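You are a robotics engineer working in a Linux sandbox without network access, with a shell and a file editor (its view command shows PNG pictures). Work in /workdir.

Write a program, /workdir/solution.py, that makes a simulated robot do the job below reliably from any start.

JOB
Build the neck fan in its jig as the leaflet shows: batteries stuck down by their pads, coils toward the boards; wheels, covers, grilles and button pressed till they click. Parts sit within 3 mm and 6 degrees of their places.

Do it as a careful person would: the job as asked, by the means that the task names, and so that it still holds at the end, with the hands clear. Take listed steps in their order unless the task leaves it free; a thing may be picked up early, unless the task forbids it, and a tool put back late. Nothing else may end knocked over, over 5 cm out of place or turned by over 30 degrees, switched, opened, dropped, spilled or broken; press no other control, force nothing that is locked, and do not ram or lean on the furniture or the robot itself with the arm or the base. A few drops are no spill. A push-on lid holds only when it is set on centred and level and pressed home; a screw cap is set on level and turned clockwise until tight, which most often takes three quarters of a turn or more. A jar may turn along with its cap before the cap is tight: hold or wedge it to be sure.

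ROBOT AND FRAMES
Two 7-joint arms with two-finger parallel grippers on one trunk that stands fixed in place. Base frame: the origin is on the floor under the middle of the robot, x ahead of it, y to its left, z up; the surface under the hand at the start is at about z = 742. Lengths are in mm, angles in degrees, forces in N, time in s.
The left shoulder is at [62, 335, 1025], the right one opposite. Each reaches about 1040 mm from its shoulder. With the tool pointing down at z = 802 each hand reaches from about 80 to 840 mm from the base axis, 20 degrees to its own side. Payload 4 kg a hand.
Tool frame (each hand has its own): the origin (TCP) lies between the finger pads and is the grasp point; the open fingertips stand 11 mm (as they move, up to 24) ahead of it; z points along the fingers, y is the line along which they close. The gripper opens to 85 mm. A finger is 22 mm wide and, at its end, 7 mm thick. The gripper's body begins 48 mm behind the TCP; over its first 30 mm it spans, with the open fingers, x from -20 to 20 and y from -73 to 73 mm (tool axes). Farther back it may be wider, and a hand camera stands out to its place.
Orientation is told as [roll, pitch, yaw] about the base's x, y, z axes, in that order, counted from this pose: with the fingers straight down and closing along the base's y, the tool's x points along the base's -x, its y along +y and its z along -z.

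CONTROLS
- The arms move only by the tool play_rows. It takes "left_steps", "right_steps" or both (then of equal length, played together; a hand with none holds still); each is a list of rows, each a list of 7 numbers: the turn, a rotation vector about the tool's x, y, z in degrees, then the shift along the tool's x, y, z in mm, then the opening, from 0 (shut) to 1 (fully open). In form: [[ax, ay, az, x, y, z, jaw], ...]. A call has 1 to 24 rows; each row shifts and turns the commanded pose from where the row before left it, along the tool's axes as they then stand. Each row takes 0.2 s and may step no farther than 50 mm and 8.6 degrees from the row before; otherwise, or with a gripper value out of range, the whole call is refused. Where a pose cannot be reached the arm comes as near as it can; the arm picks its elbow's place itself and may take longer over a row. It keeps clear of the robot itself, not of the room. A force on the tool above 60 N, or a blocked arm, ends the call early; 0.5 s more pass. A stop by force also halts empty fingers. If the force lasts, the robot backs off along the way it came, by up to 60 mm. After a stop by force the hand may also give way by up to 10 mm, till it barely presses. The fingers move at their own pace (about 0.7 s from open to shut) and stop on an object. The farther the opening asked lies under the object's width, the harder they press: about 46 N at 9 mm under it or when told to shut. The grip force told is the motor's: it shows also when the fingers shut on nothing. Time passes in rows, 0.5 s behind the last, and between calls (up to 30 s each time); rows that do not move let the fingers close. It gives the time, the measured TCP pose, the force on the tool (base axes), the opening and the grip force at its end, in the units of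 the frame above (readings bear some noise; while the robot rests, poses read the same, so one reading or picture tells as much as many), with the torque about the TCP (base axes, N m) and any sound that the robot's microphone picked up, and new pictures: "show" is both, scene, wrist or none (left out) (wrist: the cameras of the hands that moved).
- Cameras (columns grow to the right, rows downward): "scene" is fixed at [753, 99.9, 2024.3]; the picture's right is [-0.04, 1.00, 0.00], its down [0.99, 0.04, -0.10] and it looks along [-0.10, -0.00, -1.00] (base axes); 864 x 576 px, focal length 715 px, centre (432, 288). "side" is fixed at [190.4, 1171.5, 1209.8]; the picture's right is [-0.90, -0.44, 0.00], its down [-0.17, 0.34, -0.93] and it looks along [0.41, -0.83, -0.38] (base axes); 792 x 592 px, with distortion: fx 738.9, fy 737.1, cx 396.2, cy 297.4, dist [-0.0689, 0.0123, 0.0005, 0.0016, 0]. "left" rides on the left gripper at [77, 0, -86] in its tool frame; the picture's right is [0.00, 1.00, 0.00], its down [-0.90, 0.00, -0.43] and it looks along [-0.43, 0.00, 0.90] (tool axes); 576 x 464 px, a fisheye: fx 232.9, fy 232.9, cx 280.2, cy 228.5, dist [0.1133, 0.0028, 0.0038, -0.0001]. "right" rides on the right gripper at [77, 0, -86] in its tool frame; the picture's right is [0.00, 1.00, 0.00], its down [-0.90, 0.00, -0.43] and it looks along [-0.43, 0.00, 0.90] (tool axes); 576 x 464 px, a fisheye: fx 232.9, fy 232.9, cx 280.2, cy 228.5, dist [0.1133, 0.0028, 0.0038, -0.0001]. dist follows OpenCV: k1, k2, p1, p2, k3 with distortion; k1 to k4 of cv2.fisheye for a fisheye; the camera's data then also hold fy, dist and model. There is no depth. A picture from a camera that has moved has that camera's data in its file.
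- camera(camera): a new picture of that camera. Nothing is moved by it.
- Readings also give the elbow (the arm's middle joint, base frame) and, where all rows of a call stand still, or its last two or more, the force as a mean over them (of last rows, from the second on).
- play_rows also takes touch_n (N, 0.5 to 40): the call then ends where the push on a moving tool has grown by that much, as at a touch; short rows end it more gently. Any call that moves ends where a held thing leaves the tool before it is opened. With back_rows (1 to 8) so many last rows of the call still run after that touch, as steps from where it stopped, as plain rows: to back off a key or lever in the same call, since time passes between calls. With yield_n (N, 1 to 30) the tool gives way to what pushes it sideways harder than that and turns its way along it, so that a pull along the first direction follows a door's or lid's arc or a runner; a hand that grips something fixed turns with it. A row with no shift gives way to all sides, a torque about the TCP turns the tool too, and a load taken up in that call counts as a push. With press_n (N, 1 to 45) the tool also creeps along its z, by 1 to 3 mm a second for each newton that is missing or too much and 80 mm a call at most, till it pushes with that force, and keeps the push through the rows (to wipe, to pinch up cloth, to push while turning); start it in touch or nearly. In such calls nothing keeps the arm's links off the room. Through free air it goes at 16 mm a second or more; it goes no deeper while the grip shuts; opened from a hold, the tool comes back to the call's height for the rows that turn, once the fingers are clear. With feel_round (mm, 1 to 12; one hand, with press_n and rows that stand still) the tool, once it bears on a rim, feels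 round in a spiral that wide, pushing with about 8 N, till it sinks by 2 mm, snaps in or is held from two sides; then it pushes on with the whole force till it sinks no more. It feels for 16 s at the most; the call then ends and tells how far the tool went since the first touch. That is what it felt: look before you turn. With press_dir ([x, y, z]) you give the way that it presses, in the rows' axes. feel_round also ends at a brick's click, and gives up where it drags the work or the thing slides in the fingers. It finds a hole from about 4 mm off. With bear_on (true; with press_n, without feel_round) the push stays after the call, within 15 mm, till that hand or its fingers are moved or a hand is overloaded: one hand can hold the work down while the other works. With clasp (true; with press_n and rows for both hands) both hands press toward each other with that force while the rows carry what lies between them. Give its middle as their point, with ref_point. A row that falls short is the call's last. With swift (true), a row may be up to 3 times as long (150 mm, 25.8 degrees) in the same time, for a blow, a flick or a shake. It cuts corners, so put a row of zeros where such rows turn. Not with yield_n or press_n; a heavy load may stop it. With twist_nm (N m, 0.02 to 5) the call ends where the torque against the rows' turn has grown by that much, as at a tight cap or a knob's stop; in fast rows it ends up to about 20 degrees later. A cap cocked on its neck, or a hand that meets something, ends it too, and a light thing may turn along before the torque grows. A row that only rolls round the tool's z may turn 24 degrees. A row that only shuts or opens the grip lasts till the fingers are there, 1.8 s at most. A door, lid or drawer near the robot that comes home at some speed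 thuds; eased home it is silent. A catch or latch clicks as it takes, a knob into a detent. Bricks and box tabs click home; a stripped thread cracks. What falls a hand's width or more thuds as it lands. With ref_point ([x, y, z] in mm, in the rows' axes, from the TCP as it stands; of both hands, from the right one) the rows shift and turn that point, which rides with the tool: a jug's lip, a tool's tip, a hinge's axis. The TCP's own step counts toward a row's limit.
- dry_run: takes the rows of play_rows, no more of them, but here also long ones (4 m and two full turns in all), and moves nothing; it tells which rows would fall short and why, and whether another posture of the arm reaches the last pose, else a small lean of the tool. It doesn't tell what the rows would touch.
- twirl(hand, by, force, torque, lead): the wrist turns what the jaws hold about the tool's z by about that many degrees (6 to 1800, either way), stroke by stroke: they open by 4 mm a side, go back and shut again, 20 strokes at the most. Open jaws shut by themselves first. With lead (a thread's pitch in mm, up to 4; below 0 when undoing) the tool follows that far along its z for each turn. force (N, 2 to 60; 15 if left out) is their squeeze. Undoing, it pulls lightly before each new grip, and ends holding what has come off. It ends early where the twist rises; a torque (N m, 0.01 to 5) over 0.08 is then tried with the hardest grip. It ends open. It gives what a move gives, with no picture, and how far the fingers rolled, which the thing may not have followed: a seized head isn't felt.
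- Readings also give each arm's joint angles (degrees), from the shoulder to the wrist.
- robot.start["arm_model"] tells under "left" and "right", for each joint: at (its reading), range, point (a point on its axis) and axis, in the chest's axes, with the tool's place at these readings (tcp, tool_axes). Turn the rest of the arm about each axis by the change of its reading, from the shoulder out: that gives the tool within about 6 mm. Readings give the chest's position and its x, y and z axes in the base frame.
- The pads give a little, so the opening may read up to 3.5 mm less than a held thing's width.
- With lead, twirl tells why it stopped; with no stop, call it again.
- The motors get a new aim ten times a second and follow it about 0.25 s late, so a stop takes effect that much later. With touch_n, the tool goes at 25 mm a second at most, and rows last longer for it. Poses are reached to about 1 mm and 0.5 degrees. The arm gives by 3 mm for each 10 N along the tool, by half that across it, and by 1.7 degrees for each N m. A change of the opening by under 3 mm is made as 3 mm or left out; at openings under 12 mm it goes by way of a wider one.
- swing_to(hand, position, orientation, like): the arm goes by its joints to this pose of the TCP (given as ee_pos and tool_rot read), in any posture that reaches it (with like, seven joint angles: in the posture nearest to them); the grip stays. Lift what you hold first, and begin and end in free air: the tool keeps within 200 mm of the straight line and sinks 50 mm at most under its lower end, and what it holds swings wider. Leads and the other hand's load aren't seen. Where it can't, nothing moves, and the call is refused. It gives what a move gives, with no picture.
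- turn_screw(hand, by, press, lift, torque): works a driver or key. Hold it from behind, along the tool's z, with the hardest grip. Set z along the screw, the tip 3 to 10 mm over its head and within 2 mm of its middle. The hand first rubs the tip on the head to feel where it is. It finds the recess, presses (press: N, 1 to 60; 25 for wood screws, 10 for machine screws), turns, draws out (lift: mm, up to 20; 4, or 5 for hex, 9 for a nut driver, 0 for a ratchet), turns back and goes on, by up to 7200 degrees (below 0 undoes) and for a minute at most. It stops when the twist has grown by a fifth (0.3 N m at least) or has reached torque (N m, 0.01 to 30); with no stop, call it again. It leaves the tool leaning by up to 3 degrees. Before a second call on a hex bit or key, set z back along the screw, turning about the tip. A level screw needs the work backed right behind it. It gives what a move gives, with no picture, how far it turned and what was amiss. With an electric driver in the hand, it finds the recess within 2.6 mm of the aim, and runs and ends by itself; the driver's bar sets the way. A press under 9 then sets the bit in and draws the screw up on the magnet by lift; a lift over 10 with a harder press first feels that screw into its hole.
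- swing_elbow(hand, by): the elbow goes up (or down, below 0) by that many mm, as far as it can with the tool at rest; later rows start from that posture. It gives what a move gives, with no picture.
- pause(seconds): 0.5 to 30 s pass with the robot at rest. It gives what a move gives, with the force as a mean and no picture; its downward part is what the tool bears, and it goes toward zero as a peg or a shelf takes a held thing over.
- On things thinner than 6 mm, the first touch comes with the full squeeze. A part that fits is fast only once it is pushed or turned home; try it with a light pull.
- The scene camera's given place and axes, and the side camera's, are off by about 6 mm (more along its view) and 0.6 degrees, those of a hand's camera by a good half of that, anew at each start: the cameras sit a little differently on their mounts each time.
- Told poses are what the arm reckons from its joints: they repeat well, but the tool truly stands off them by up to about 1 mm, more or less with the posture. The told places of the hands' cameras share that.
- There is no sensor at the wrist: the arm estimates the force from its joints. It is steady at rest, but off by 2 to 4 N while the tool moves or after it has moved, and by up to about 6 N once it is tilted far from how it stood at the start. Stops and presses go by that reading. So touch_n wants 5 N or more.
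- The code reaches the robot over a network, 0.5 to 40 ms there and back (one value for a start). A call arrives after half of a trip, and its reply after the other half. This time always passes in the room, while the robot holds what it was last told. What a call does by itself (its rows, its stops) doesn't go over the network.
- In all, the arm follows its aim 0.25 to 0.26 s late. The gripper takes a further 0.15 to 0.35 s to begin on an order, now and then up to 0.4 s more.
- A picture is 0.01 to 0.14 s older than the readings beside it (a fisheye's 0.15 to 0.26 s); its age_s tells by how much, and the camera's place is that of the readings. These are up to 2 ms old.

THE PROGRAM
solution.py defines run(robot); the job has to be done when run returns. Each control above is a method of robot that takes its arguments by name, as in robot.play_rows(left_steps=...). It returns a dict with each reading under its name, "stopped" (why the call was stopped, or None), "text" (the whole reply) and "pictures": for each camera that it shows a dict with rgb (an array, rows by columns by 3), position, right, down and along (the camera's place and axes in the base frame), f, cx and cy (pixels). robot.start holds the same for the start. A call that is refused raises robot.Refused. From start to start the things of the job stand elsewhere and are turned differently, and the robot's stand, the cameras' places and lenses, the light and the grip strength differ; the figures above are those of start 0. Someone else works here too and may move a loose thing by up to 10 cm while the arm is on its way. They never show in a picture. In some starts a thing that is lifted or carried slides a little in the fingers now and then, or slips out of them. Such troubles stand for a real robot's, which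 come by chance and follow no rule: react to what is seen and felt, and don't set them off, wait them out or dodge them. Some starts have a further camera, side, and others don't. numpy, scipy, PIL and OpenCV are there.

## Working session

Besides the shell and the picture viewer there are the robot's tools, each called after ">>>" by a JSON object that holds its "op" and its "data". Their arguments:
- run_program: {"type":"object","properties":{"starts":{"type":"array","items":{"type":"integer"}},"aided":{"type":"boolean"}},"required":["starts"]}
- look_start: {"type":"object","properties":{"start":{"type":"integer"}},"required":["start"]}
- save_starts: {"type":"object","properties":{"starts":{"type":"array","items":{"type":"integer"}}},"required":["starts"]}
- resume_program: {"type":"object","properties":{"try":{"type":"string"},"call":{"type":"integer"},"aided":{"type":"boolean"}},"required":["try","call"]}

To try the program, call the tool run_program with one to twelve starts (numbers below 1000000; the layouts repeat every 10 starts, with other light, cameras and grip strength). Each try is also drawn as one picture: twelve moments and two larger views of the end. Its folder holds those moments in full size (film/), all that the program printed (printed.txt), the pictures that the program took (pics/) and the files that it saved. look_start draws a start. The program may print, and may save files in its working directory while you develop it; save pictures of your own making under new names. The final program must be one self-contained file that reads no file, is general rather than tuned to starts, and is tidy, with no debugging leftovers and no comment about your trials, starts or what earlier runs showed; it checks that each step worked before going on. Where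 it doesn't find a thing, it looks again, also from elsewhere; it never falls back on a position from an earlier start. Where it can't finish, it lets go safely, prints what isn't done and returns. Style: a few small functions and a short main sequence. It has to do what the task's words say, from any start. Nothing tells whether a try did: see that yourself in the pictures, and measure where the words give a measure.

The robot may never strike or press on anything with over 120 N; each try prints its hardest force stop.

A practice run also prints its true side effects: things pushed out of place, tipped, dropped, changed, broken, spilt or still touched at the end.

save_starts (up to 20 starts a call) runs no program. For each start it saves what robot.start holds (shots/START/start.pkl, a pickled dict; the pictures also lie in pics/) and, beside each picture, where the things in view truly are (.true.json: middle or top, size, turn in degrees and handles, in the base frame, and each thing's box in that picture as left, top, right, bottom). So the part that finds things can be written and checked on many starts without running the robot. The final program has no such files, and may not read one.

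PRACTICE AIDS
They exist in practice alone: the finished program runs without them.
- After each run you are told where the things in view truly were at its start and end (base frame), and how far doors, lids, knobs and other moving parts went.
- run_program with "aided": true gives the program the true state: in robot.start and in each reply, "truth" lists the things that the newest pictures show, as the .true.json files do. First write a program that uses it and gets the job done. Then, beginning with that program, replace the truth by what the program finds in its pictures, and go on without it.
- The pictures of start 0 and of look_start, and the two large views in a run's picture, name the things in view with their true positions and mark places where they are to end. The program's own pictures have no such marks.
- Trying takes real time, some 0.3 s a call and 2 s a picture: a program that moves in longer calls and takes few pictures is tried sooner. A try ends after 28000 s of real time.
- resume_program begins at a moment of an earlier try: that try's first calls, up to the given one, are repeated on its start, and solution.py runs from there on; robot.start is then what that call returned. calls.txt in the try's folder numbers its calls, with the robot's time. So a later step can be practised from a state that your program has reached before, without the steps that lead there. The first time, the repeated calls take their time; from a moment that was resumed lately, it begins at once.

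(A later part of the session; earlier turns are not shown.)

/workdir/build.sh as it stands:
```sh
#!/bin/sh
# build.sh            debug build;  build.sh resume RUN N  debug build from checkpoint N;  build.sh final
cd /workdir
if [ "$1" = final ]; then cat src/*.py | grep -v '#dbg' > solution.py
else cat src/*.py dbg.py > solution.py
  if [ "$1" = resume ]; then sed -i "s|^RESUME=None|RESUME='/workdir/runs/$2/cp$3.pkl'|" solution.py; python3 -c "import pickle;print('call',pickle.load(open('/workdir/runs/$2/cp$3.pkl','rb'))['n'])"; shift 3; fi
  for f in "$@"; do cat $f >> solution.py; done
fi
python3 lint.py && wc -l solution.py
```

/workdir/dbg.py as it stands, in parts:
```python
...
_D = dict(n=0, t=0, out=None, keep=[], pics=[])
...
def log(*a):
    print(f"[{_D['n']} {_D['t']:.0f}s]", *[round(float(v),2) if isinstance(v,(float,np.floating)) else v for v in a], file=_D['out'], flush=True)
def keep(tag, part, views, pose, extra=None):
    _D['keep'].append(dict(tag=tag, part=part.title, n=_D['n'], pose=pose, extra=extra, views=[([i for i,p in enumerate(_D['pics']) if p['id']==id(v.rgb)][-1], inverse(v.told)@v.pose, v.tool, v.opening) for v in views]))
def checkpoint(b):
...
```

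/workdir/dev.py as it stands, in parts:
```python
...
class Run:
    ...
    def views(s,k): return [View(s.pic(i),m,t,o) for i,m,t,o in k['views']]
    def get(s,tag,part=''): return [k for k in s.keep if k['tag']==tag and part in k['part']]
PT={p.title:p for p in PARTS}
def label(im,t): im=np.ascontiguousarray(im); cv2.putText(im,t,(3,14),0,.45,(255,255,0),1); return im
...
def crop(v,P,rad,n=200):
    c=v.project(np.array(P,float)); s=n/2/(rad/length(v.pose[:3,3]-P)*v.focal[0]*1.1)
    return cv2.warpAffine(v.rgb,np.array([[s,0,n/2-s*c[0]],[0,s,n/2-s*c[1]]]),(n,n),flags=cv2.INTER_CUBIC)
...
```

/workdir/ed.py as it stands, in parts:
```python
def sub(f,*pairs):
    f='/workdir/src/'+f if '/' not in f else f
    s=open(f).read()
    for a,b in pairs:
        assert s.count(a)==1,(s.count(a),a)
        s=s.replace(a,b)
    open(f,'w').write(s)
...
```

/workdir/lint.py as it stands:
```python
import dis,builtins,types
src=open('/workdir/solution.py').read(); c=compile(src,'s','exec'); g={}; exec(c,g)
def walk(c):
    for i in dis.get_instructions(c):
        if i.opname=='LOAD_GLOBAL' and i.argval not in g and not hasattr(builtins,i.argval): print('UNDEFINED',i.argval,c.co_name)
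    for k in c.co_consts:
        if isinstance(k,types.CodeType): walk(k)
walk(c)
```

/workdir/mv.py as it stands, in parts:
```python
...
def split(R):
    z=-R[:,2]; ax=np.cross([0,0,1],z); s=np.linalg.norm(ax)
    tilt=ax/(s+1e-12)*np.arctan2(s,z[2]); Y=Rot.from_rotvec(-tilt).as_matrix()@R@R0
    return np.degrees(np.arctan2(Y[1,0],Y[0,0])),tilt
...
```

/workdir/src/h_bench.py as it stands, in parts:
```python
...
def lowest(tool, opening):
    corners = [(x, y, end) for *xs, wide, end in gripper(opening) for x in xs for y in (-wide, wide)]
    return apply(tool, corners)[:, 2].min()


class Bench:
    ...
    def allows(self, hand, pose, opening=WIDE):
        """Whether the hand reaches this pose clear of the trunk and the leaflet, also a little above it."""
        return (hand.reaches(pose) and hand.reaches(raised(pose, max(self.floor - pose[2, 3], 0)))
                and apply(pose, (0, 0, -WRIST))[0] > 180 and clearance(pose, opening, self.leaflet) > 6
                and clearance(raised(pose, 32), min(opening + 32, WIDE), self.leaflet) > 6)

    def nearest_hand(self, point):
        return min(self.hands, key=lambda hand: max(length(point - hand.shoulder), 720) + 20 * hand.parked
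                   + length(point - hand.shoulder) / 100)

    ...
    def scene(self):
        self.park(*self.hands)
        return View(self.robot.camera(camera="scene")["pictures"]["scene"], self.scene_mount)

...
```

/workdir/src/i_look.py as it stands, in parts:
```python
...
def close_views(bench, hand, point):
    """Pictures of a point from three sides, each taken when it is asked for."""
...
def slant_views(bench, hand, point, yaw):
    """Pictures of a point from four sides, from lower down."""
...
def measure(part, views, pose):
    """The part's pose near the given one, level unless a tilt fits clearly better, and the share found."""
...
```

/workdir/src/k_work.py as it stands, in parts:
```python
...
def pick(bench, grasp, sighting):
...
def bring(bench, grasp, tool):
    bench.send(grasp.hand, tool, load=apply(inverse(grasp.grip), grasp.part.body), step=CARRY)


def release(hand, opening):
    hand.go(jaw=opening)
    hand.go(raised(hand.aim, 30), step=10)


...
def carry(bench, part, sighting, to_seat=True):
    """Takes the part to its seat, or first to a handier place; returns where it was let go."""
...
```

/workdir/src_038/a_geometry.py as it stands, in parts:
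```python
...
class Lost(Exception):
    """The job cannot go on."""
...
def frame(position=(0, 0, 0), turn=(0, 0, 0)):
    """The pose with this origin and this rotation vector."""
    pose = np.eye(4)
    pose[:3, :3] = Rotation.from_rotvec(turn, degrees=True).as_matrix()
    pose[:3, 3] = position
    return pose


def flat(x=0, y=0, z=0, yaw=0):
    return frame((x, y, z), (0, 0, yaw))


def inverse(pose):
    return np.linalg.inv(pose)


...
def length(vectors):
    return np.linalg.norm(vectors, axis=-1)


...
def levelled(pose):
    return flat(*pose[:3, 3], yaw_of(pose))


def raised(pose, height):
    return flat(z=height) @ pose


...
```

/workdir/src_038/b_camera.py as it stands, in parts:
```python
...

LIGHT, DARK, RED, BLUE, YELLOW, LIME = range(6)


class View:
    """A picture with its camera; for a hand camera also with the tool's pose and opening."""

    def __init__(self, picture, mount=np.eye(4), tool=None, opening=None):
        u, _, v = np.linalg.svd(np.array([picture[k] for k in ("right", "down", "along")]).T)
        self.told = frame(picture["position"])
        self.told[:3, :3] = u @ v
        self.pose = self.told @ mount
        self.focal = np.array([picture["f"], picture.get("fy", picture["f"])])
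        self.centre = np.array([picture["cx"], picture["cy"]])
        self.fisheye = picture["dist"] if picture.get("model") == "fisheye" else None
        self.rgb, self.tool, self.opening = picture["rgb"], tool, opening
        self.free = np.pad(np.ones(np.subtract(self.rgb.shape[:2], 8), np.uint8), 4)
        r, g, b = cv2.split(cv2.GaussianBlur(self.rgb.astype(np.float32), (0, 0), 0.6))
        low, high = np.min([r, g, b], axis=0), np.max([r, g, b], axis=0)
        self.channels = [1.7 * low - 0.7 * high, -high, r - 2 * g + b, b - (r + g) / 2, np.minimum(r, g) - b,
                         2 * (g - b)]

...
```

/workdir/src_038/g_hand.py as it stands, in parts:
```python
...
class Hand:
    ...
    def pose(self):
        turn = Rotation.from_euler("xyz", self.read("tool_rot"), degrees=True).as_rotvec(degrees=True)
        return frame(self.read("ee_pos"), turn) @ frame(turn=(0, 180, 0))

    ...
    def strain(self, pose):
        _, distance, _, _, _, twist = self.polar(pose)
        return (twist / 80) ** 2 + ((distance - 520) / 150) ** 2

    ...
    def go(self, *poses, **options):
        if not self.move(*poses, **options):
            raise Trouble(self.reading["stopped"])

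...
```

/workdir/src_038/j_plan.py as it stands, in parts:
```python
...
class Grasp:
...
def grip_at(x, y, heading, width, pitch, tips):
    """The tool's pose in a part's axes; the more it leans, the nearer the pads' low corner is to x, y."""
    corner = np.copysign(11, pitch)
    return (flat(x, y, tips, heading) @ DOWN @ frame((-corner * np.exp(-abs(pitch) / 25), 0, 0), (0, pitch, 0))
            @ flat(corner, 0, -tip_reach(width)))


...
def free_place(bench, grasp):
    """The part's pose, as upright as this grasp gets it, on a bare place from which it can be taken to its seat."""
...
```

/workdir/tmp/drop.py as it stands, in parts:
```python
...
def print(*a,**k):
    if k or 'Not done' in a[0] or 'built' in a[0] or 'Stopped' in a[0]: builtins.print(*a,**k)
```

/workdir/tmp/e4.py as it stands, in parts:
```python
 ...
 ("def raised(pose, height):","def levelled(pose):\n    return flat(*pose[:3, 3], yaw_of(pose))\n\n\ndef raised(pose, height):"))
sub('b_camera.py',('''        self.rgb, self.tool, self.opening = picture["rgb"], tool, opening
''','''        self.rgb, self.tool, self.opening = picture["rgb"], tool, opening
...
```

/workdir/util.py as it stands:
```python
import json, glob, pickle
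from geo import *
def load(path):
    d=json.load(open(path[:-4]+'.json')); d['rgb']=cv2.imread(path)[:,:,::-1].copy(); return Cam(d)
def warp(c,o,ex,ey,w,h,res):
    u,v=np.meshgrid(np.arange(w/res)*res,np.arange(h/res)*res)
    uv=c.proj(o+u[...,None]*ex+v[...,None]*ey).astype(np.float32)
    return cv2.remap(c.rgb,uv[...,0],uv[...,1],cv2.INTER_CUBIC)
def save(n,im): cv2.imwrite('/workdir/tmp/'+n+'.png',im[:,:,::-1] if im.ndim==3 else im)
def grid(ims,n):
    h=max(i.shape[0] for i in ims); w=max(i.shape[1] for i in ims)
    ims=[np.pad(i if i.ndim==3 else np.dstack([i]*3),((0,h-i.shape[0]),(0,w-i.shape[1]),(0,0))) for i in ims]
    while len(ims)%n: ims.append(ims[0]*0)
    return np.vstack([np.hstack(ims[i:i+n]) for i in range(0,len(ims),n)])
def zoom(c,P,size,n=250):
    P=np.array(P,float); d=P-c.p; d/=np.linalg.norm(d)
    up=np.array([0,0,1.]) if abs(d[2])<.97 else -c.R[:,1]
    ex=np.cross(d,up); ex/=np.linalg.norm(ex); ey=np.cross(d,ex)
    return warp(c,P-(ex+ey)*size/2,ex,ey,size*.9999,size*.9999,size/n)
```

>>> {"op": "save_starts", "data": {"starts": [1000,1001,1002,1003,1004,1005,1006,1007,1008,1009,1010,1011,1012,1013,1014,1015,1016,1017,1018,1019]}}

```text
shots/1000: start.pkl, pics/000_scene.true.json, pics/000_right.true.json, pics/000_left.true.json, pics/000_side.true.json
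shots/1001: start.pkl, pics/000_scene.true.json, pics/000_right.true.json, pics/000_left.true.json, pics/000_side.true.json
shots/1002: start.pkl, pics/000_scene.true.json, pics/000_right.true.json, pics/000_left.true.json, pics/000_side.true.json
shots/1003: start.pkl, pics/000_scene.true.json, pics/000_right.true.json, pics/000_left.true.json, pics/000_side.true.json
shots/1004: start.pkl, pics/000_scene.true.json, pics/000_right.true.json, pics/000_left.true.json, pics/000_side.true.json
shots/1005: start.pkl, pics/000_scene.true.json, pics/000_right.true.json, pics/000_left.true.json, pics/000_side.true.json
shots/1006: start.pkl, pics/000_scene.true.json, pics/000_right.true.json, pics/000_left.true.json, pics/000_side.true.json
shots/1007: start.pkl, pics/000_scene.true.json, pics/000_right.true.json, pics/000_left.true.json, pics/000_side.true.json
shots/1008: start.pkl, pics/000_scene.true.json, pics/000_right.true.json, pics/000_left.true.json, pics/000_side.true.json
shots/1009: start.pkl, pics/000_scene.true.json, pics/000_right.true.json, pics/000_left.true.json, pics/000_side.true.json
shots/1010: start.pkl, pics/000_scene.true.json, pics/000_right.true.json, pics/000_left.true.json, pics/000_side.true.json
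shots/1011: start.pkl, pics/000_scene.true.json, pics/000_right.true.json, pics/000_left.true.json, pics/000_side.true.json
shots/1012: start.pkl, pics/000_scene.true.json, pics/000_right.true.json, pics/000_left.true.json, pics/000_side.true.json
shots/1013: start.pkl, pics/000_scene.true.json, pics/000_right.true.json, pics/000_left.true.json, pics/000_side.true.json
shots/1014: start.pkl, pics/000_scene.true.json, pics/000_right.true.json, pics/000_left.true.json, pics/000_side.true.json
shots/1015: start.pkl, pics/000_scene.true.json, pics/000_right.true.json, pics/000_left.true.json, pics/000_side.true.json
shots/1016: start.pkl, pics/000_scene.true.json, pics/000_right.true.json, pics/000_left.true.json, pics/000_side.true.json
shots/1017: start.pkl, pics/000_scene.true.json, pics/000_right.true.json, pics/000_left.true.json, pics/000_side.true.json
shots/1018: start.pkl, pics/000_scene.true.json, pics/000_right.true.json, pics/000_left.true.json, pics/000_side.true.json
shots/1019: start.pkl, pics/000_scene.true.json, pics/000_right.true.json, pics/000_left.true.json, pics/000_side.true.json
```

```bash
cd /workdir; ls shots | tr '\n' ' '; ls shots/1000 shots/1000/pics
```

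```text
0 1 10 1000 1001 1002 1003 1004 1005 1006 1007 1008 1009 1010 1011 1012 1013 1014 1015 1016 1017 1018 1019 11 12 13 14 15 16 17 18 19 2 3 4 5 6 7 8 9 shots/1000:
pics
start.pkl

shots/1000/pics:
000_left.json
000_left.png
000_left.true.json
000_right.json
000_right.png
000_right.true.json
000_scene.json
000_scene.png
000_scene.true.json
000_side.json
000_side.png
000_side.true.json
```

```bash
cd /workdir && cat > tmp/cams.py <<'EOF'
import sys; sys.path.insert(0,'/workdir')
from dev import *
R={}
for d in glob.glob('shots/*')+glob.glob('runs/0[2-4]*'):
    s=d.split('start')[-1].split('/')[-1]
    for cam in ('left','right','scene'):
        if (s,cam) in R: continue
        im=cv2.imread(f'{d}/pics/000_{cam}.png')
        if im is None: continue
        im=im[:,:,::-1]; h,st,v=cv2.split(cv2.cvtColor(im.astype(np.float32),cv2.COLOR_RGB2HSV)); m=(h>95)&(h<182)&(st>.26)&(st*v>6)
        g=im[...,1].astype(np.float32); n=(g-cv2.GaussianBlur(g,(0,0),1.5))[cv2.erode(np.uint8(m),np.ones((7,7)))>0]
        gr=lambda x: np.percentile(np.hypot(*np.gradient(x))[60:-60,130:-130],99.7)
        R[s,cam]=(np.median(v[m]),np.median(h[m]),np.median(st[m]),148*np.median(abs(n))/np.median(v[m]),gr(g)/gr(cv2.GaussianBlur(g,(0,0),1.5)),im.mean(),m.mean())
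for cams in (('left','right'),('scene',)):
    K=[k for k in R if k[1] in cams]; A=np.array([R[k] for k in K]); print(cams,len(K))
    for i,nm in enumerate(('mat V','hue','sat','noise%','sharp','mean')):
        o=np.argsort(A[:,i]); print('  ',nm,'med',np.median(A[:,i]).round(2),'low',[(K[j][0]+K[j][1][0],round(float(A[j,i]),2)) for j in o[:5]],'high',[(K[j][0]+K[j][1][0],round(float(A[j,i]),2)) for j in o[-5:]])
EOF
python3 tmp/cams.py; python3 - <<'EOF'
import cv2,numpy as np
cv2.imwrite('/workdir/tmp/a.png',np.hstack([cv2.resize(cv2.imread(f'/workdir/runs/{r}/pics/000_{c}.png'),None,fx=.55,fy=.55) for r,c in (('040_start87','left'),('040_start87','right'),('035_start50','right'),('035_start50','left'))]))
EOF
```

```text
('left', 'right') 212
   mat V med 113.0 low [('87l', 47.0), ('23r', 73.0), ('78l', 83.0), ('1016l', 95.0), ('18r', 96.0)] high [('85r', 140.0), ('5r', 143.0), ('21r', 146.0), ('76l', 155.0), ('50r', 186.0)]
   hue med 153.33 low [('1010l', 144.38), ('32r', 146.57), ('1014l', 147.27), ('88l', 147.57), ('42l', 148.18)] high [('1019l', 157.6), ('51r', 157.69), ('49l', 157.94), ('1006l', 158.4), ('1007r', 160.67)]
   sat med 0.61 low [('50r', 0.54), ('32r', 0.54), ('1014l', 0.57), ('1010l', 0.58), ('77r', 0.58)] high [('18l', 0.64), ('57r', 0.64), ('15l', 0.64), ('53l', 0.64), ('87l', 0.7)]
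   noise% med 1.12 low [('85r', 0.55), ('76l', 0.6), ('20r', 0.63), ('38r', 0.64), ('0l', 0.65)] high [('13r', 2.16), ('28r', 2.16), ('22r', 2.23), ('23r', 2.25), ('1l', 2.3)]
   sharp med 1.91 low [('41r', 1.48), ('41l', 1.49), ('1004l', 1.5), ('16l', 1.51), ('60r', 1.52)] high [('87r', 2.39), ('17l', 2.4), ('70r', 2.4), ('1l', 2.45), ('1014r', 2.61)]
   mean med 77.22 low [('87l', 29.39), ('23r', 48.37), ('78l', 54.8), ('41r', 59.58), ('18r', 63.09)] high [('79l', 96.62), ('45l', 96.71), ('21r', 97.44), ('76l', 107.16), ('50r', 120.21)]
('scene',) 106
   mat V med 108.0 low [('26s', 88.0), ('66s', 90.0), ('62s', 92.0), ('11s', 92.0), ('54s', 93.0)] high [('1005s', 128.0), ('1007s', 132.0), ('87s', 132.0), ('10s', 135.0), ('6s', 141.0)]
   hue med 154.13 low [('1017s', 147.43), ('70s', 148.66), ('1018s', 148.75), ('28s', 149.0), ('1010s', 150.0)] high [('1009s', 157.74), ('1007s', 158.18), ('35s', 159.05), ('14s', 160.26), ('21s', 160.5)]
   sat med 0.62 low [('28s', 0.56), ('87s', 0.58), ('1017s', 0.58), ('67s', 0.58), ('32s', 0.59)] high [('44s', 0.65), ('34s', 0.65), ('66s', 0.66), ('30s', 0.66), ('21s', 0.67)]
   noise% med 1.19 low [('6s', 0.67), ('47s', 0.68), ('1011s', 0.71), ('80s', 0.72), ('43s', 0.72)] high [('1012s', 2.01), ('11s', 2.09), ('48s', 2.15), ('21s', 2.21), ('51s', 2.33)]
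   sharp med 2.8 low [('16s', 2.3), ('26s', 2.34), ('49s', 2.35), ('20s', 2.35), ('85s', 2.36)] high [('66s', 3.49), ('15s', 3.51), ('1009s', 3.59), ('31s', 3.61), ('1018s', 3.74)]
   mean med 112.83 low [('54s', 85.84), ('62s', 94.54), ('26s', 94.96), ('4s', 96.03), ('84s', 96.46)] high [('50s', 127.65), ('23s', 127.94), ('68s', 129.5), ('6s', 137.98), ('10s', 147.63)][ WARN:0@4.117] global loadsave.cpp:275 findDecoder imread_('runs/042_start84/pics/000_left.png'): can't open/read file: check file path/integrity
[ WARN:0@4.117] global loadsave.cpp:275 findDecoder imread_('runs/042_start84/pics/000_right.png'): can't open/read file: check file path/integrity
[ WARN:0@4.117] global loadsave.cpp:275 findDecoder imread_('runs/042_start84/pics/000_scene.png'): can't open/read file: check file path/integrity
```

View /workdir/tmp/a.png

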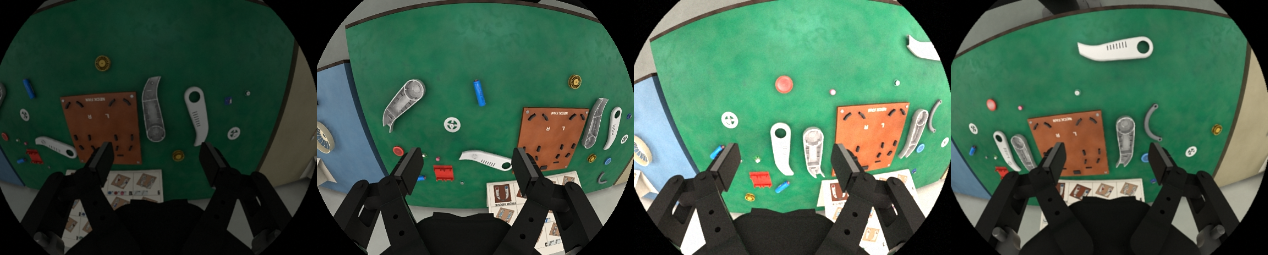

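```bash
cd /workdir && python3 - <<'EOF'
from ed import *
sub('b_camera.py',('''LIGHT, DARK, RED, BLUE, YELLOW, LIME = range(6)

''','''LIGHT, DARK, RED, BLUE, YELLOW, LIME = range(6)
MAT_GREEN = 110  # in a well exposed picture


def brightened(rgb):
    """The picture, made brighter if the mat shows it to be underexposed."""
    r, g, b = cv2.split(rgb)
    mat = g[(g > 1.5 * r + 4) & (g > 1.1 * b)]
    return cv2.convertScaleAbs(rgb, alpha=max(MAT_GREEN / np.median(mat), 1) if len(mat) > 2000 else 1)

'''),
('''        self.rgb, self.tool, self.opening = picture["rgb"], tool, opening
''','''        self.rgb, self.tool, self.opening = brightened(picture["rgb"]), tool, opening
        self.raw = picture["rgb"]  #dbg
'''))
sub('/workdir/dbg.py',("id(v.rgb)","id(v.raw)"))
EOF
python3 - <<'EOF'
from dev import *
r=Run('041_start87')
for k in r.get('seen'):
    if r.pics[k['views'][0][0]]['cam']=='left' and k['n']<1060:
        V=r.views(k); p,s=measure(PT[k['part']],V[:3],k['pose']); print(k['n'],k['part'],round(s,2),round(V[0].rgb.mean()/V[0].raw.mean(),2),end=' | ')
EOF
```

```text
125 left shell 0.99 2.68 | 150 left shell 0.99 2.62 | 298 left motor 0.95 2.68 | 327 left motor 0.86 2.75 | 339 right wheel 0.88 2.29 | 406 left wheel 0.88 2.75 | 433 left wheel 1.0 2.56 | 462 left wheel 1.0 2.29 | 486 left wheel 1.0 2.56 | 509 left wheel 1.0 2.62 | 531 left wheel 0.07 2.44 | 552 left wheel 1.0 2.5 | 588 left wheel 1.0 2.56 | 687 left window plate 0.99 2.5 | 705 left window plate 1.0 2.56 | 743 left window plate 0.92 2.5 | 792 right battery 1.0 2.39 | 818 right battery 1.0 2.56 | 838 right battery 1.0 2.5 | 861 left battery 1.0 2.68 | 889 left battery 1.0 2.55 | 908 left battery 1.0 2.68 | 990 left board 0.98 2.56 | 1018 left board 0.94 2.5 | 1042 left board 0.25 2.62 | 1055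 left board 0.92 2.62 | 
```

>>> {"op": "save_starts", "data": {"starts": [1020,1021,1022,1023,1024,1025,1026,1027,1028,1029,1030,1031,1032,1033,1034,1035,1036,1037,1038,1039]}}

```text
shots/1020: start.pkl, pics/000_scene.true.json, pics/000_right.true.json, pics/000_left.true.json, pics/000_side.true.json
shots/1021: start.pkl, pics/000_scene.true.json, pics/000_right.true.json, pics/000_left.true.json, pics/000_side.true.json
shots/1022: start.pkl, pics/000_scene.true.json, pics/000_right.true.json, pics/000_left.true.json, pics/000_side.true.json
shots/1023: start.pkl, pics/000_scene.true.json, pics/000_right.true.json, pics/000_left.true.json, pics/000_side.true.json
shots/1024: start.pkl, pics/000_scene.true.json, pics/000_right.true.json, pics/000_left.true.json, pics/000_side.true.json
shots/1025: start.pkl, pics/000_scene.true.json, pics/000_right.true.json, pics/000_left.true.json, pics/000_side.true.json
shots/1026: start.pkl, pics/000_scene.true.json, pics/000_right.true.json, pics/000_left.true.json, pics/000_side.true.json
shots/1027: start.pkl, pics/000_scene.true.json, pics/000_right.true.json, pics/000_left.true.json, pics/000_side.true.json
shots/1028: start.pkl, pics/000_scene.true.json, pics/000_right.true.json, pics/000_left.true.json, pics/000_side.true.json
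shots/1029: start.pkl, pics/000_scene.true.json, pics/000_right.true.json, pics/000_left.true.json, pics/000_side.true.json
shots/1030: start.pkl, pics/000_scene.true.json, pics/000_right.true.json, pics/000_left.true.json, pics/000_side.true.json
shots/1031: start.pkl, pics/000_scene.true.json, pics/000_right.true.json, pics/000_left.true.json, pics/000_side.true.json
shots/1032: start.pkl, pics/000_scene.true.json, pics/000_right.true.json, pics/000_left.true.json, pics/000_side.true.json
shots/1033: start.pkl, pics/000_scene.true.json, pics/000_right.true.json, pics/000_left.true.json, pics/000_side.true.json
shots/1034: start.pkl, pics/000_scene.true.json, pics/000_right.true.json, pics/000_left.true.json, pics/000_side.true.json
shots/1035: start.pkl, pics/000_scene.true.json, pics/000_right.true.json, pics/000_left.true.json, pics/000_side.true.json
shots/1036: start.pkl, pics/000_scene.true.json, pics/000_right.true.json, pics/000_left.true.json, pics/000_side.true.json
shots/1037: start.pkl, pics/000_scene.true.json, pics/000_right.true.json, pics/000_left.true.json, pics/000_side.true.json
shots/1038: start.pkl, pics/000_scene.true.json, pics/000_right.true.json, pics/000_left.true.json, pics/000_side.true.json
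shots/1039: start.pkl, pics/000_scene.true.json, pics/000_right.true.json, pics/000_left.true.json, pics/000_side.true.json
```

>>> {"op": "save_starts", "data": {"starts": [1040,1041,1042,1043,1044,1045,1046,1047,1048,1049,1050,1051,1052,1053,1054,1055,1056,1057,1058,1059]}}

```text
shots/1040: start.pkl, pics/000_scene.true.json, pics/000_right.true.json, pics/000_left.true.json, pics/000_side.true.json
shots/1041: start.pkl, pics/000_scene.true.json, pics/000_right.true.json, pics/000_left.true.json, pics/000_side.true.json
shots/1042: start.pkl, pics/000_scene.true.json, pics/000_right.true.json, pics/000_left.true.json, pics/000_side.true.json
shots/1043: start.pkl, pics/000_scene.true.json, pics/000_right.true.json, pics/000_left.true.json, pics/000_side.true.json
shots/1044: start.pkl, pics/000_scene.true.json, pics/000_right.true.json, pics/000_left.true.json, pics/000_side.true.json
shots/1045: start.pkl, pics/000_scene.true.json, pics/000_right.true.json, pics/000_left.true.json, pics/000_side.true.json
shots/1046: start.pkl, pics/000_scene.true.json, pics/000_right.true.json, pics/000_left.true.json, pics/000_side.true.json
shots/1047: start.pkl, pics/000_scene.true.json, pics/000_right.true.json, pics/000_left.true.json, pics/000_side.true.json
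shots/1048: start.pkl, pics/000_scene.true.json, pics/000_right.true.json, pics/000_left.true.json, pics/000_side.true.json
shots/1049: start.pkl, pics/000_scene.true.json, pics/000_right.true.json, pics/000_left.true.json, pics/000_side.true.json
shots/1050: start.pkl, pics/000_scene.true.json, pics/000_right.true.json, pics/000_left.true.json, pics/000_side.true.json
shots/1051: start.pkl, pics/000_scene.true.json, pics/000_right.true.json, pics/000_left.true.json, pics/000_side.true.json
shots/1052: start.pkl, pics/000_scene.true.json, pics/000_right.true.json, pics/000_left.true.json, pics/000_side.true.json
shots/1053: start.pkl, pics/000_scene.true.json, pics/000_right.true.json, pics/000_left.true.json, pics/000_side.true.json
shots/1054: start.pkl, pics/000_scene.true.json, pics/000_right.true.json, pics/000_left.true.json, pics/000_side.true.json
shots/1055: start.pkl, pics/000_scene.true.json, pics/000_right.true.json, pics/000_left.true.json, pics/000_side.true.json
shots/1056: start.pkl, pics/000_scene.true.json, pics/000_right.true.json, pics/000_left.true.json, pics/000_side.true.json
shots/1057: start.pkl, pics/000_scene.true.json, pics/000_right.true.json, pics/000_left.true.json, pics/000_side.true.json
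shots/1058: start.pkl, pics/000_scene.true.json, pics/000_right.true.json, pics/000_left.true.json, pics/000_side.true.json
shots/1059: start.pkl, pics/000_scene.true.json, pics/000_right.true.json, pics/000_left.true.json, pics/000_side.true.json
```

>>> {"op": "save_starts", "data": {"starts": [1060,1061,1062,1063,1064,1065,1066,1067,1068,1069,1070,1071,1072,1073,1074,1075,1076,1077,1078,1079]}}

```text
shots/1060: start.pkl, pics/000_scene.true.json, pics/000_right.true.json, pics/000_left.true.json, pics/000_side.true.json
shots/1061: start.pkl, pics/000_scene.true.json, pics/000_right.true.json, pics/000_left.true.json, pics/000_side.true.json
shots/1062: start.pkl, pics/000_scene.true.json, pics/000_right.true.json, pics/000_left.true.json, pics/000_side.true.json
shots/1063: start.pkl, pics/000_scene.true.json, pics/000_right.true.json, pics/000_left.true.json, pics/000_side.true.json
shots/1064: start.pkl, pics/000_scene.true.json, pics/000_right.true.json, pics/000_left.true.json, pics/000_side.true.json
shots/1065: start.pkl, pics/000_scene.true.json, pics/000_right.true.json, pics/000_left.true.json, pics/000_side.true.json
shots/1066: start.pkl, pics/000_scene.true.json, pics/000_right.true.json, pics/000_left.true.json, pics/000_side.true.json
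shots/1067: start.pkl, pics/000_scene.true.json, pics/000_right.true.json, pics/000_left.true.json, pics/000_side.true.json
shots/1068: start.pkl, pics/000_scene.true.json, pics/000_right.true.json, pics/000_left.true.json, pics/000_side.true.json
shots/1069: start.pkl, pics/000_scene.true.json, pics/000_right.true.json, pics/000_left.true.json, pics/000_side.true.json
shots/1070: start.pkl, pics/000_scene.true.json, pics/000_right.true.json, pics/000_left.true.json, pics/000_side.true.json
shots/1071: start.pkl, pics/000_scene.true.json, pics/000_right.true.json, pics/000_left.true.json, pics/000_side.true.json
shots/1072: start.pkl, pics/000_scene.true.json, pics/000_right.true.json, pics/000_left.true.json, pics/000_side.true.json
shots/1073: start.pkl, pics/000_scene.true.json, pics/000_right.true.json, pics/000_left.true.json, pics/000_side.true.json
shots/1074: start.pkl, pics/000_scene.true.json, pics/000_right.true.json, pics/000_left.true.json, pics/000_side.true.json
shots/1075: start.pkl, pics/000_scene.true.json, pics/000_right.true.json, pics/000_left.true.json, pics/000_side.true.json
shots/1076: start.pkl, pics/000_scene.true.json, pics/000_right.true.json, pics/000_left.true.json, pics/000_side.true.json
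shots/1077: start.pkl, pics/000_scene.true.json, pics/000_right.true.json, pics/000_left.true.json, pics/000_side.true.json
shots/1078: start.pkl, pics/000_scene.true.json, pics/000_right.true.json, pics/000_left.true.json, pics/000_side.true.json
shots/1079: start.pkl, pics/000_scene.true.json, pics/000_right.true.json, pics/000_left.true.json, pics/000_side.true.json
```

>>> {"op": "save_starts", "data": {"starts": [1080,1081,1082,1083,1084,1085,1086,1087,1088,1089,1090,1091,1092,1093,1094,1095,1096,1097,1098,1099]}}

```text
shots/1080: start.pkl, pics/000_scene.true.json, pics/000_right.true.json, pics/000_left.true.json, pics/000_side.true.json
shots/1081: start.pkl, pics/000_scene.true.json, pics/000_right.true.json, pics/000_left.true.json, pics/000_side.true.json
shots/1082: start.pkl, pics/000_scene.true.json, pics/000_right.true.json, pics/000_left.true.json, pics/000_side.true.json
shots/1083: start.pkl, pics/000_scene.true.json, pics/000_right.true.json, pics/000_left.true.json, pics/000_side.true.json
shots/1084: start.pkl, pics/000_scene.true.json, pics/000_right.true.json, pics/000_left.true.json, pics/000_side.true.json
shots/1085: start.pkl, pics/000_scene.true.json, pics/000_right.true.json, pics/000_left.true.json, pics/000_side.true.json
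shots/1086: start.pkl, pics/000_scene.true.json, pics/000_right.true.json, pics/000_left.true.json, pics/000_side.true.json
shots/1087: start.pkl, pics/000_scene.true.json, pics/000_right.true.json, pics/000_left.true.json, pics/000_side.true.json
shots/1088: start.pkl, pics/000_scene.true.json, pics/000_right.true.json, pics/000_left.true.json, pics/000_side.true.json
shots/1089: start.pkl, pics/000_scene.true.json, pics/000_right.true.json, pics/000_left.true.json, pics/000_side.true.json
shots/1090: start.pkl, pics/000_scene.true.json, pics/000_right.true.json, pics/000_left.true.json, pics/000_side.true.json
shots/1091: start.pkl, pics/000_scene.true.json, pics/000_right.true.json, pics/000_left.true.json, pics/000_side.true.json
shots/1092: start.pkl, pics/000_scene.true.json, pics/000_right.true.json, pics/000_left.true.json, pics/000_side.true.json
shots/1093: start.pkl, pics/000_scene.true.json, pics/000_right.true.json, pics/000_left.true.json, pics/000_side.true.json
shots/1094: start.pkl, pics/000_scene.true.json, pics/000_right.true.json, pics/000_left.true.json, pics/000_side.true.json
shots/1095: start.pkl, pics/000_scene.true.json, pics/000_right.true.json, pics/000_left.true.json, pics/000_side.true.json
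shots/1096: start.pkl, pics/000_scene.true.json, pics/000_right.true.json, pics/000_left.true.json, pics/000_side.true.json
shots/1097: start.pkl, pics/000_scene.true.json, pics/000_right.true.json, pics/000_left.true.json, pics/000_side.true.json
shots/1098: start.pkl, pics/000_scene.true.json, pics/000_right.true.json, pics/000_left.true.json, pics/000_side.true.json
shots/1099: start.pkl, pics/000_scene.true.json, pics/000_right.true.json, pics/000_left.true.json, pics/000_side.true.json
```

```bash
cd /workdir && python3 tmp/cams.py 2>/dev/null | grep -v "mean\|noise"; ls tmp/*.py; grep -l "tumb\|flip" tmp/*.py *.py
```

```text
('left', 'right') 372
   mat V med 112.0 low [('87l', 47.0), ('23r', 73.0), ('1020l', 80.0), ('1030r', 81.0), ('78l', 83.0)] high [('21r', 146.0), ('1060l', 150.0), ('1058r', 154.0), ('76l', 155.0), ('50r', 186.0)]
   hue med 153.33 low [('1010l', 144.38), ('1043r', 146.56), ('32r', 146.57), ('1014l', 147.27), ('88l', 147.57)] high [('51r', 157.69), ('49l', 157.94), ('1089r', 157.94), ('1006l', 158.4), ('1007r', 160.67)]
   sat med 0.61 low [('50r', 0.54), ('32r', 0.54), ('1075r', 0.57), ('1014l', 0.57), ('1043r', 0.57)] high [('1093l', 0.65), ('1020l', 0.65), ('1034l', 0.65), ('1086l', 0.66), ('87l', 0.7)]
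   sharp med 1.91 low [('1037l', 1.44), ('1048l', 1.46), ('41r', 1.48), ('41l', 1.49), ('1004l', 1.5)] high [('1090l', 2.4), ('1033r', 2.41), ('1l', 2.45), ('1092r', 2.5), ('1014r', 2.61)]
('scene',) 186
   mat V med 106.5 low [('1065s', 86.0), ('26s', 88.0), ('66s', 90.0), ('1035s', 91.0), ('11s', 92.0)] high [('87s', 132.0), ('1084s', 133.0), ('1074s', 134.0), ('10s', 135.0), ('6s', 141.0)]
   hue med 154.03 low [('1017s', 147.43), ('70s', 148.66), ('1065s', 148.7), ('1018s', 148.75), ('28s', 149.0)] high [('1007s', 158.18), ('1027s', 158.57), ('35s', 159.05), ('14s', 160.26), ('21s', 160.5)]
   sat med 0.62 low [('28s', 0.56), ('87s', 0.58), ('1017s', 0.58), ('67s', 0.58), ('32s', 0.59)] high [('1030s', 0.66), ('1090s', 0.66), ('1035s', 0.67), ('21s', 0.67), ('1072s', 0.67)]
   sharp med 2.84 low [('16s', 2.3), ('1097s', 2.32), ('1045s', 2.33), ('1028s', 2.33), ('26s', 2.34)] high [('1030s', 3.61), ('1078s', 3.65), ('1025s', 3.67), ('1065s', 3.72), ('1018s', 3.74)]
tmp/a.py
tmp/b2.py
tmp/b3.py
tmp/b4.py
tmp/cams.py
tmp/collect.py
tmp/conf.py
tmp/drop.py
tmp/e1.py
tmp/e2.py
tmp/e3.py
tmp/e4.py
tmp/e5.py
tmp/g1.py
tmp/h1.py
tmp/jump.py
tmp/junk.py
tmp/leaf.py
tmp/letgo.py
tmp/lst.py
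tmp/m1.py
tmp/m2.py
tmp/off.py
tmp/phase.py
tmp/q1.py
tmp/q2.py
tmp/q20.py
tmp/q3.py
tmp/q4.py
tmp/q5.py
tmp/q6.py
tmp/q7.py
tmp/q8.py
tmp/q9.py
tmp/reach.py
tmp/roll.py
tmp/solution_040.py
tmp/t1.py
tmp/v.py
tmp/x1.py
tmp/x2.py
tmp/x3.py
tmp/x4.py
tmp/x5.py
tmp/solution_040.py
tmp/t1.py
tmp/x3.py
tmp/x4.py
solution.py
```

```bash
cd /workdir && cat tmp/drop.py; python3 - <<'EOF'
from dev import *
r=Run('041_start84')
ks=[k for k in r.get('seen','left motor') if k['n'] in (248,281)]
k2=[k for k in r.get('seen','right motor')][-1:]
ims=[label(crop(v,k['pose'][:3,3]+(0,0,5),16,220),str(k['n'])) for k in ks+k2 for v in r.views(k)[:2]]
P=np.array([543,72,767.])
V=[v for k in r.get('seen','left motor') if k['n'] in (325,442) for v in r.views(k)]
for v in V:
    w=copy(v); w.rgb=np.uint8(np.clip(np.dstack([-v.channels[RED]]*3)*1.3+60,0,255)); ims.append(crop(w,P,25,220))
save('a',grid(ims,6))
EOF
```

```text
_rng=np.random.default_rng(); _S=dict(left=None,done=set()); _pick=pick; _move=Hand.move; _look=Hand.look; _bi=build_in
def pick(bench,grasp,s):
    _S['left']=None; _pick(bench,grasp,s)
    if grasp.part.title not in _S['done']: _S['done'].add(grasp.part.title); _S['left']=_rng.uniform(0,9); _S['w']=grasp.width
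def _lk(s):
    if _S['left'] is not None: _S['left']-=.7
    return _look(s)
def _mv(s,*poses,jaw=None,step=45,**o):
    if jaw is not None: _S['left']=None
    if _S['left'] is None or o or not poses: return _move(s,*poses,jaw=jaw,step=step,**o)
    path=[s.aim]
    for p in poses: path+=line(path[-1],p,step)
    if _S['left']>.2*len(path)+.4: _S['left']-=.2*len(path)+.4; return _move(s,*poses,step=step)
    n=int(max(0,min(_S['left']/.2,len(path)))); _S['left']=None
    path=(path+[path[-1]]*6)[:n+5]
    rows=[np.r_[turn_of(inverse(a)@b),(inverse(a)@b)[:3,3],(s.jaw if i<n else _S['w']+4)/WIDE].tolist() for i,(a,b) in enumerate(zip(path,path[1:]))]
    k=len(rows)%24
    for c in [rows[:k]]*(k>0)+[rows[i:i+24] for i in range(k,len(rows),24)]: s.reading=s.robot.play_rows(**{s.name+'_steps':c})
    s.aim=s.pose; _move(s); _move(s); log('  FORCED DROP',six(inverse(s.jig)@s.pose)[:3]); raise Trouble('dropped')
Hand.move=_mv; Hand.look=_lk
def build_in(bench,part):
    if part.base!='jig' and not base_of(bench,part): return
    try: _bi(bench,part)
    except Lost as e: log("  LOST",e); builtins.print(e)
import builtins
def print(*a,**k):
    if k or 'Not done' in a[0] or 'built' in a[0] or 'Stopped' in a[0]: builtins.print(*a,**k)
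```

View /workdir/tmp/a.png

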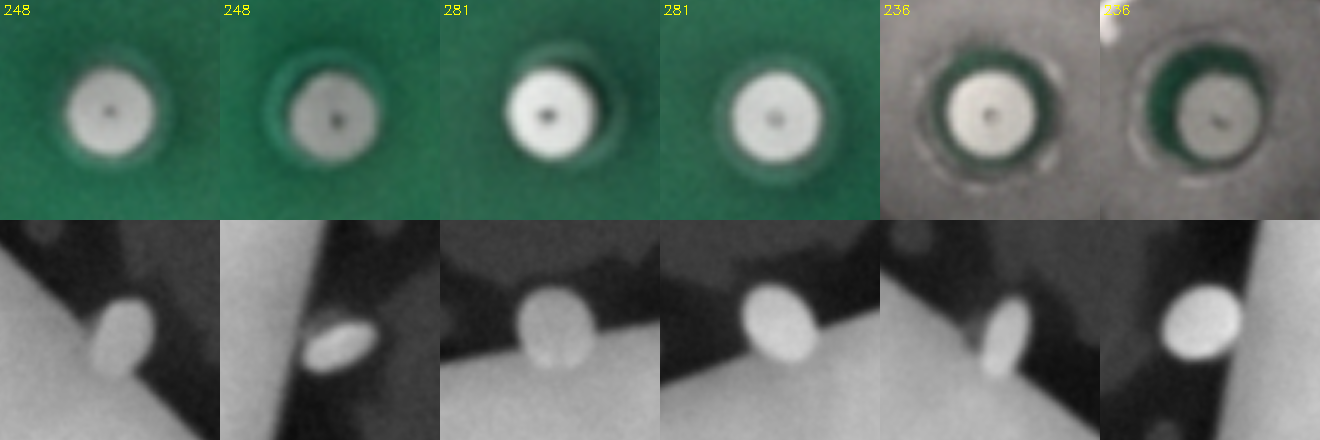

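```bash
cd /workdir && cat > tmp/tumble.py <<'EOF'

_bi=build_in; _rng=np.random.default_rng(); _find=find; _H=[]
def find(bench,part,hints):
    return _find(bench,part,hints or ([_H.pop()] if _H else []))
def true_motor(p):
    return min([t for t in _D['pics'][-1]['truth'] if 'motor' in t['name']],key=lambda t:length(t['centre']-p))
def tumble(bench,part,s):
    for _ in range(4):
        G=[Grasp(part,h,grip_at(0,0,a,14,-36,3),14,72,None,0) for h in bench.hands for a in range(0,360,15)]
        G=[g for g in G if bench.allows(g.hand,s.pose@g.grip,22)]
        if not G:
            s=_find(bench,part,[carry(bench,part,s,False)]); continue
        g=min(G,key=lambda g:g.hand.strain(s.pose@g.grip)); place=free_place(bench,g); pick(bench,g,s)
        tool=place@g.grip; tool=raised(tool,bench.height-lowest(tool,14)+_rng.uniform(2,25))
        bring(bench,g,raised(tool,20)); g.hand.go(tool); release(g.hand,22)
        bench.scene(); t=true_motor(place[:3,3]); print('tumbled',t['centre'],t['tilt'],t['yaw']); log('tumbled',t['centre'],t['tilt'],t['yaw'])
        if t['tilt']>60: return place,t
        s=_find(bench,part,[frame(np.subtract(t['centre'],(0,0,7)))])
    return place,t
def build_in(bench,part):
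    if part in bench.built: return
    if part.name!='motor': raise Lost('done')
    place,t=tumble(bench,part,_find(bench,part,[]))
    if COLLECT:
        p=np.array(t['centre']); h=bench.nearest_hand(p)
        keep('tumbled',part,[bench.scene()]+list(close_views(bench,h,p))+list(slant_views(bench,h,p,0)),frame(p),t)
        bench.built[part]=inverse(bench.jig)@frame(p)
    else:
        _H.append(levelled(place)@flat(*_rng.uniform(-25,25,2))); _bi(bench,part)
COLLECT=True
EOF
./build.sh resume 038_start73 2 tmp/tumble.py
```

```text
call 213
1542 solution.py
```

```bash
cd /workdir && sed -i "s/    if part.name!='motor': raise Lost('done')/    if part.name=='shell': return None if COLLECT else _bi(bench,part)\n    if part.name!='motor': raise Lost('done')/" tmp/tumble.py && cat >> tmp/tumble.py <<'EOF'
import builtins
def print(*a,**k):
    if k or 'Not done' not in str(a[0]): builtins.print(*a,**k)
EOF
./build.sh tmp/tumble.py
```

```text
1546 solution.py
```

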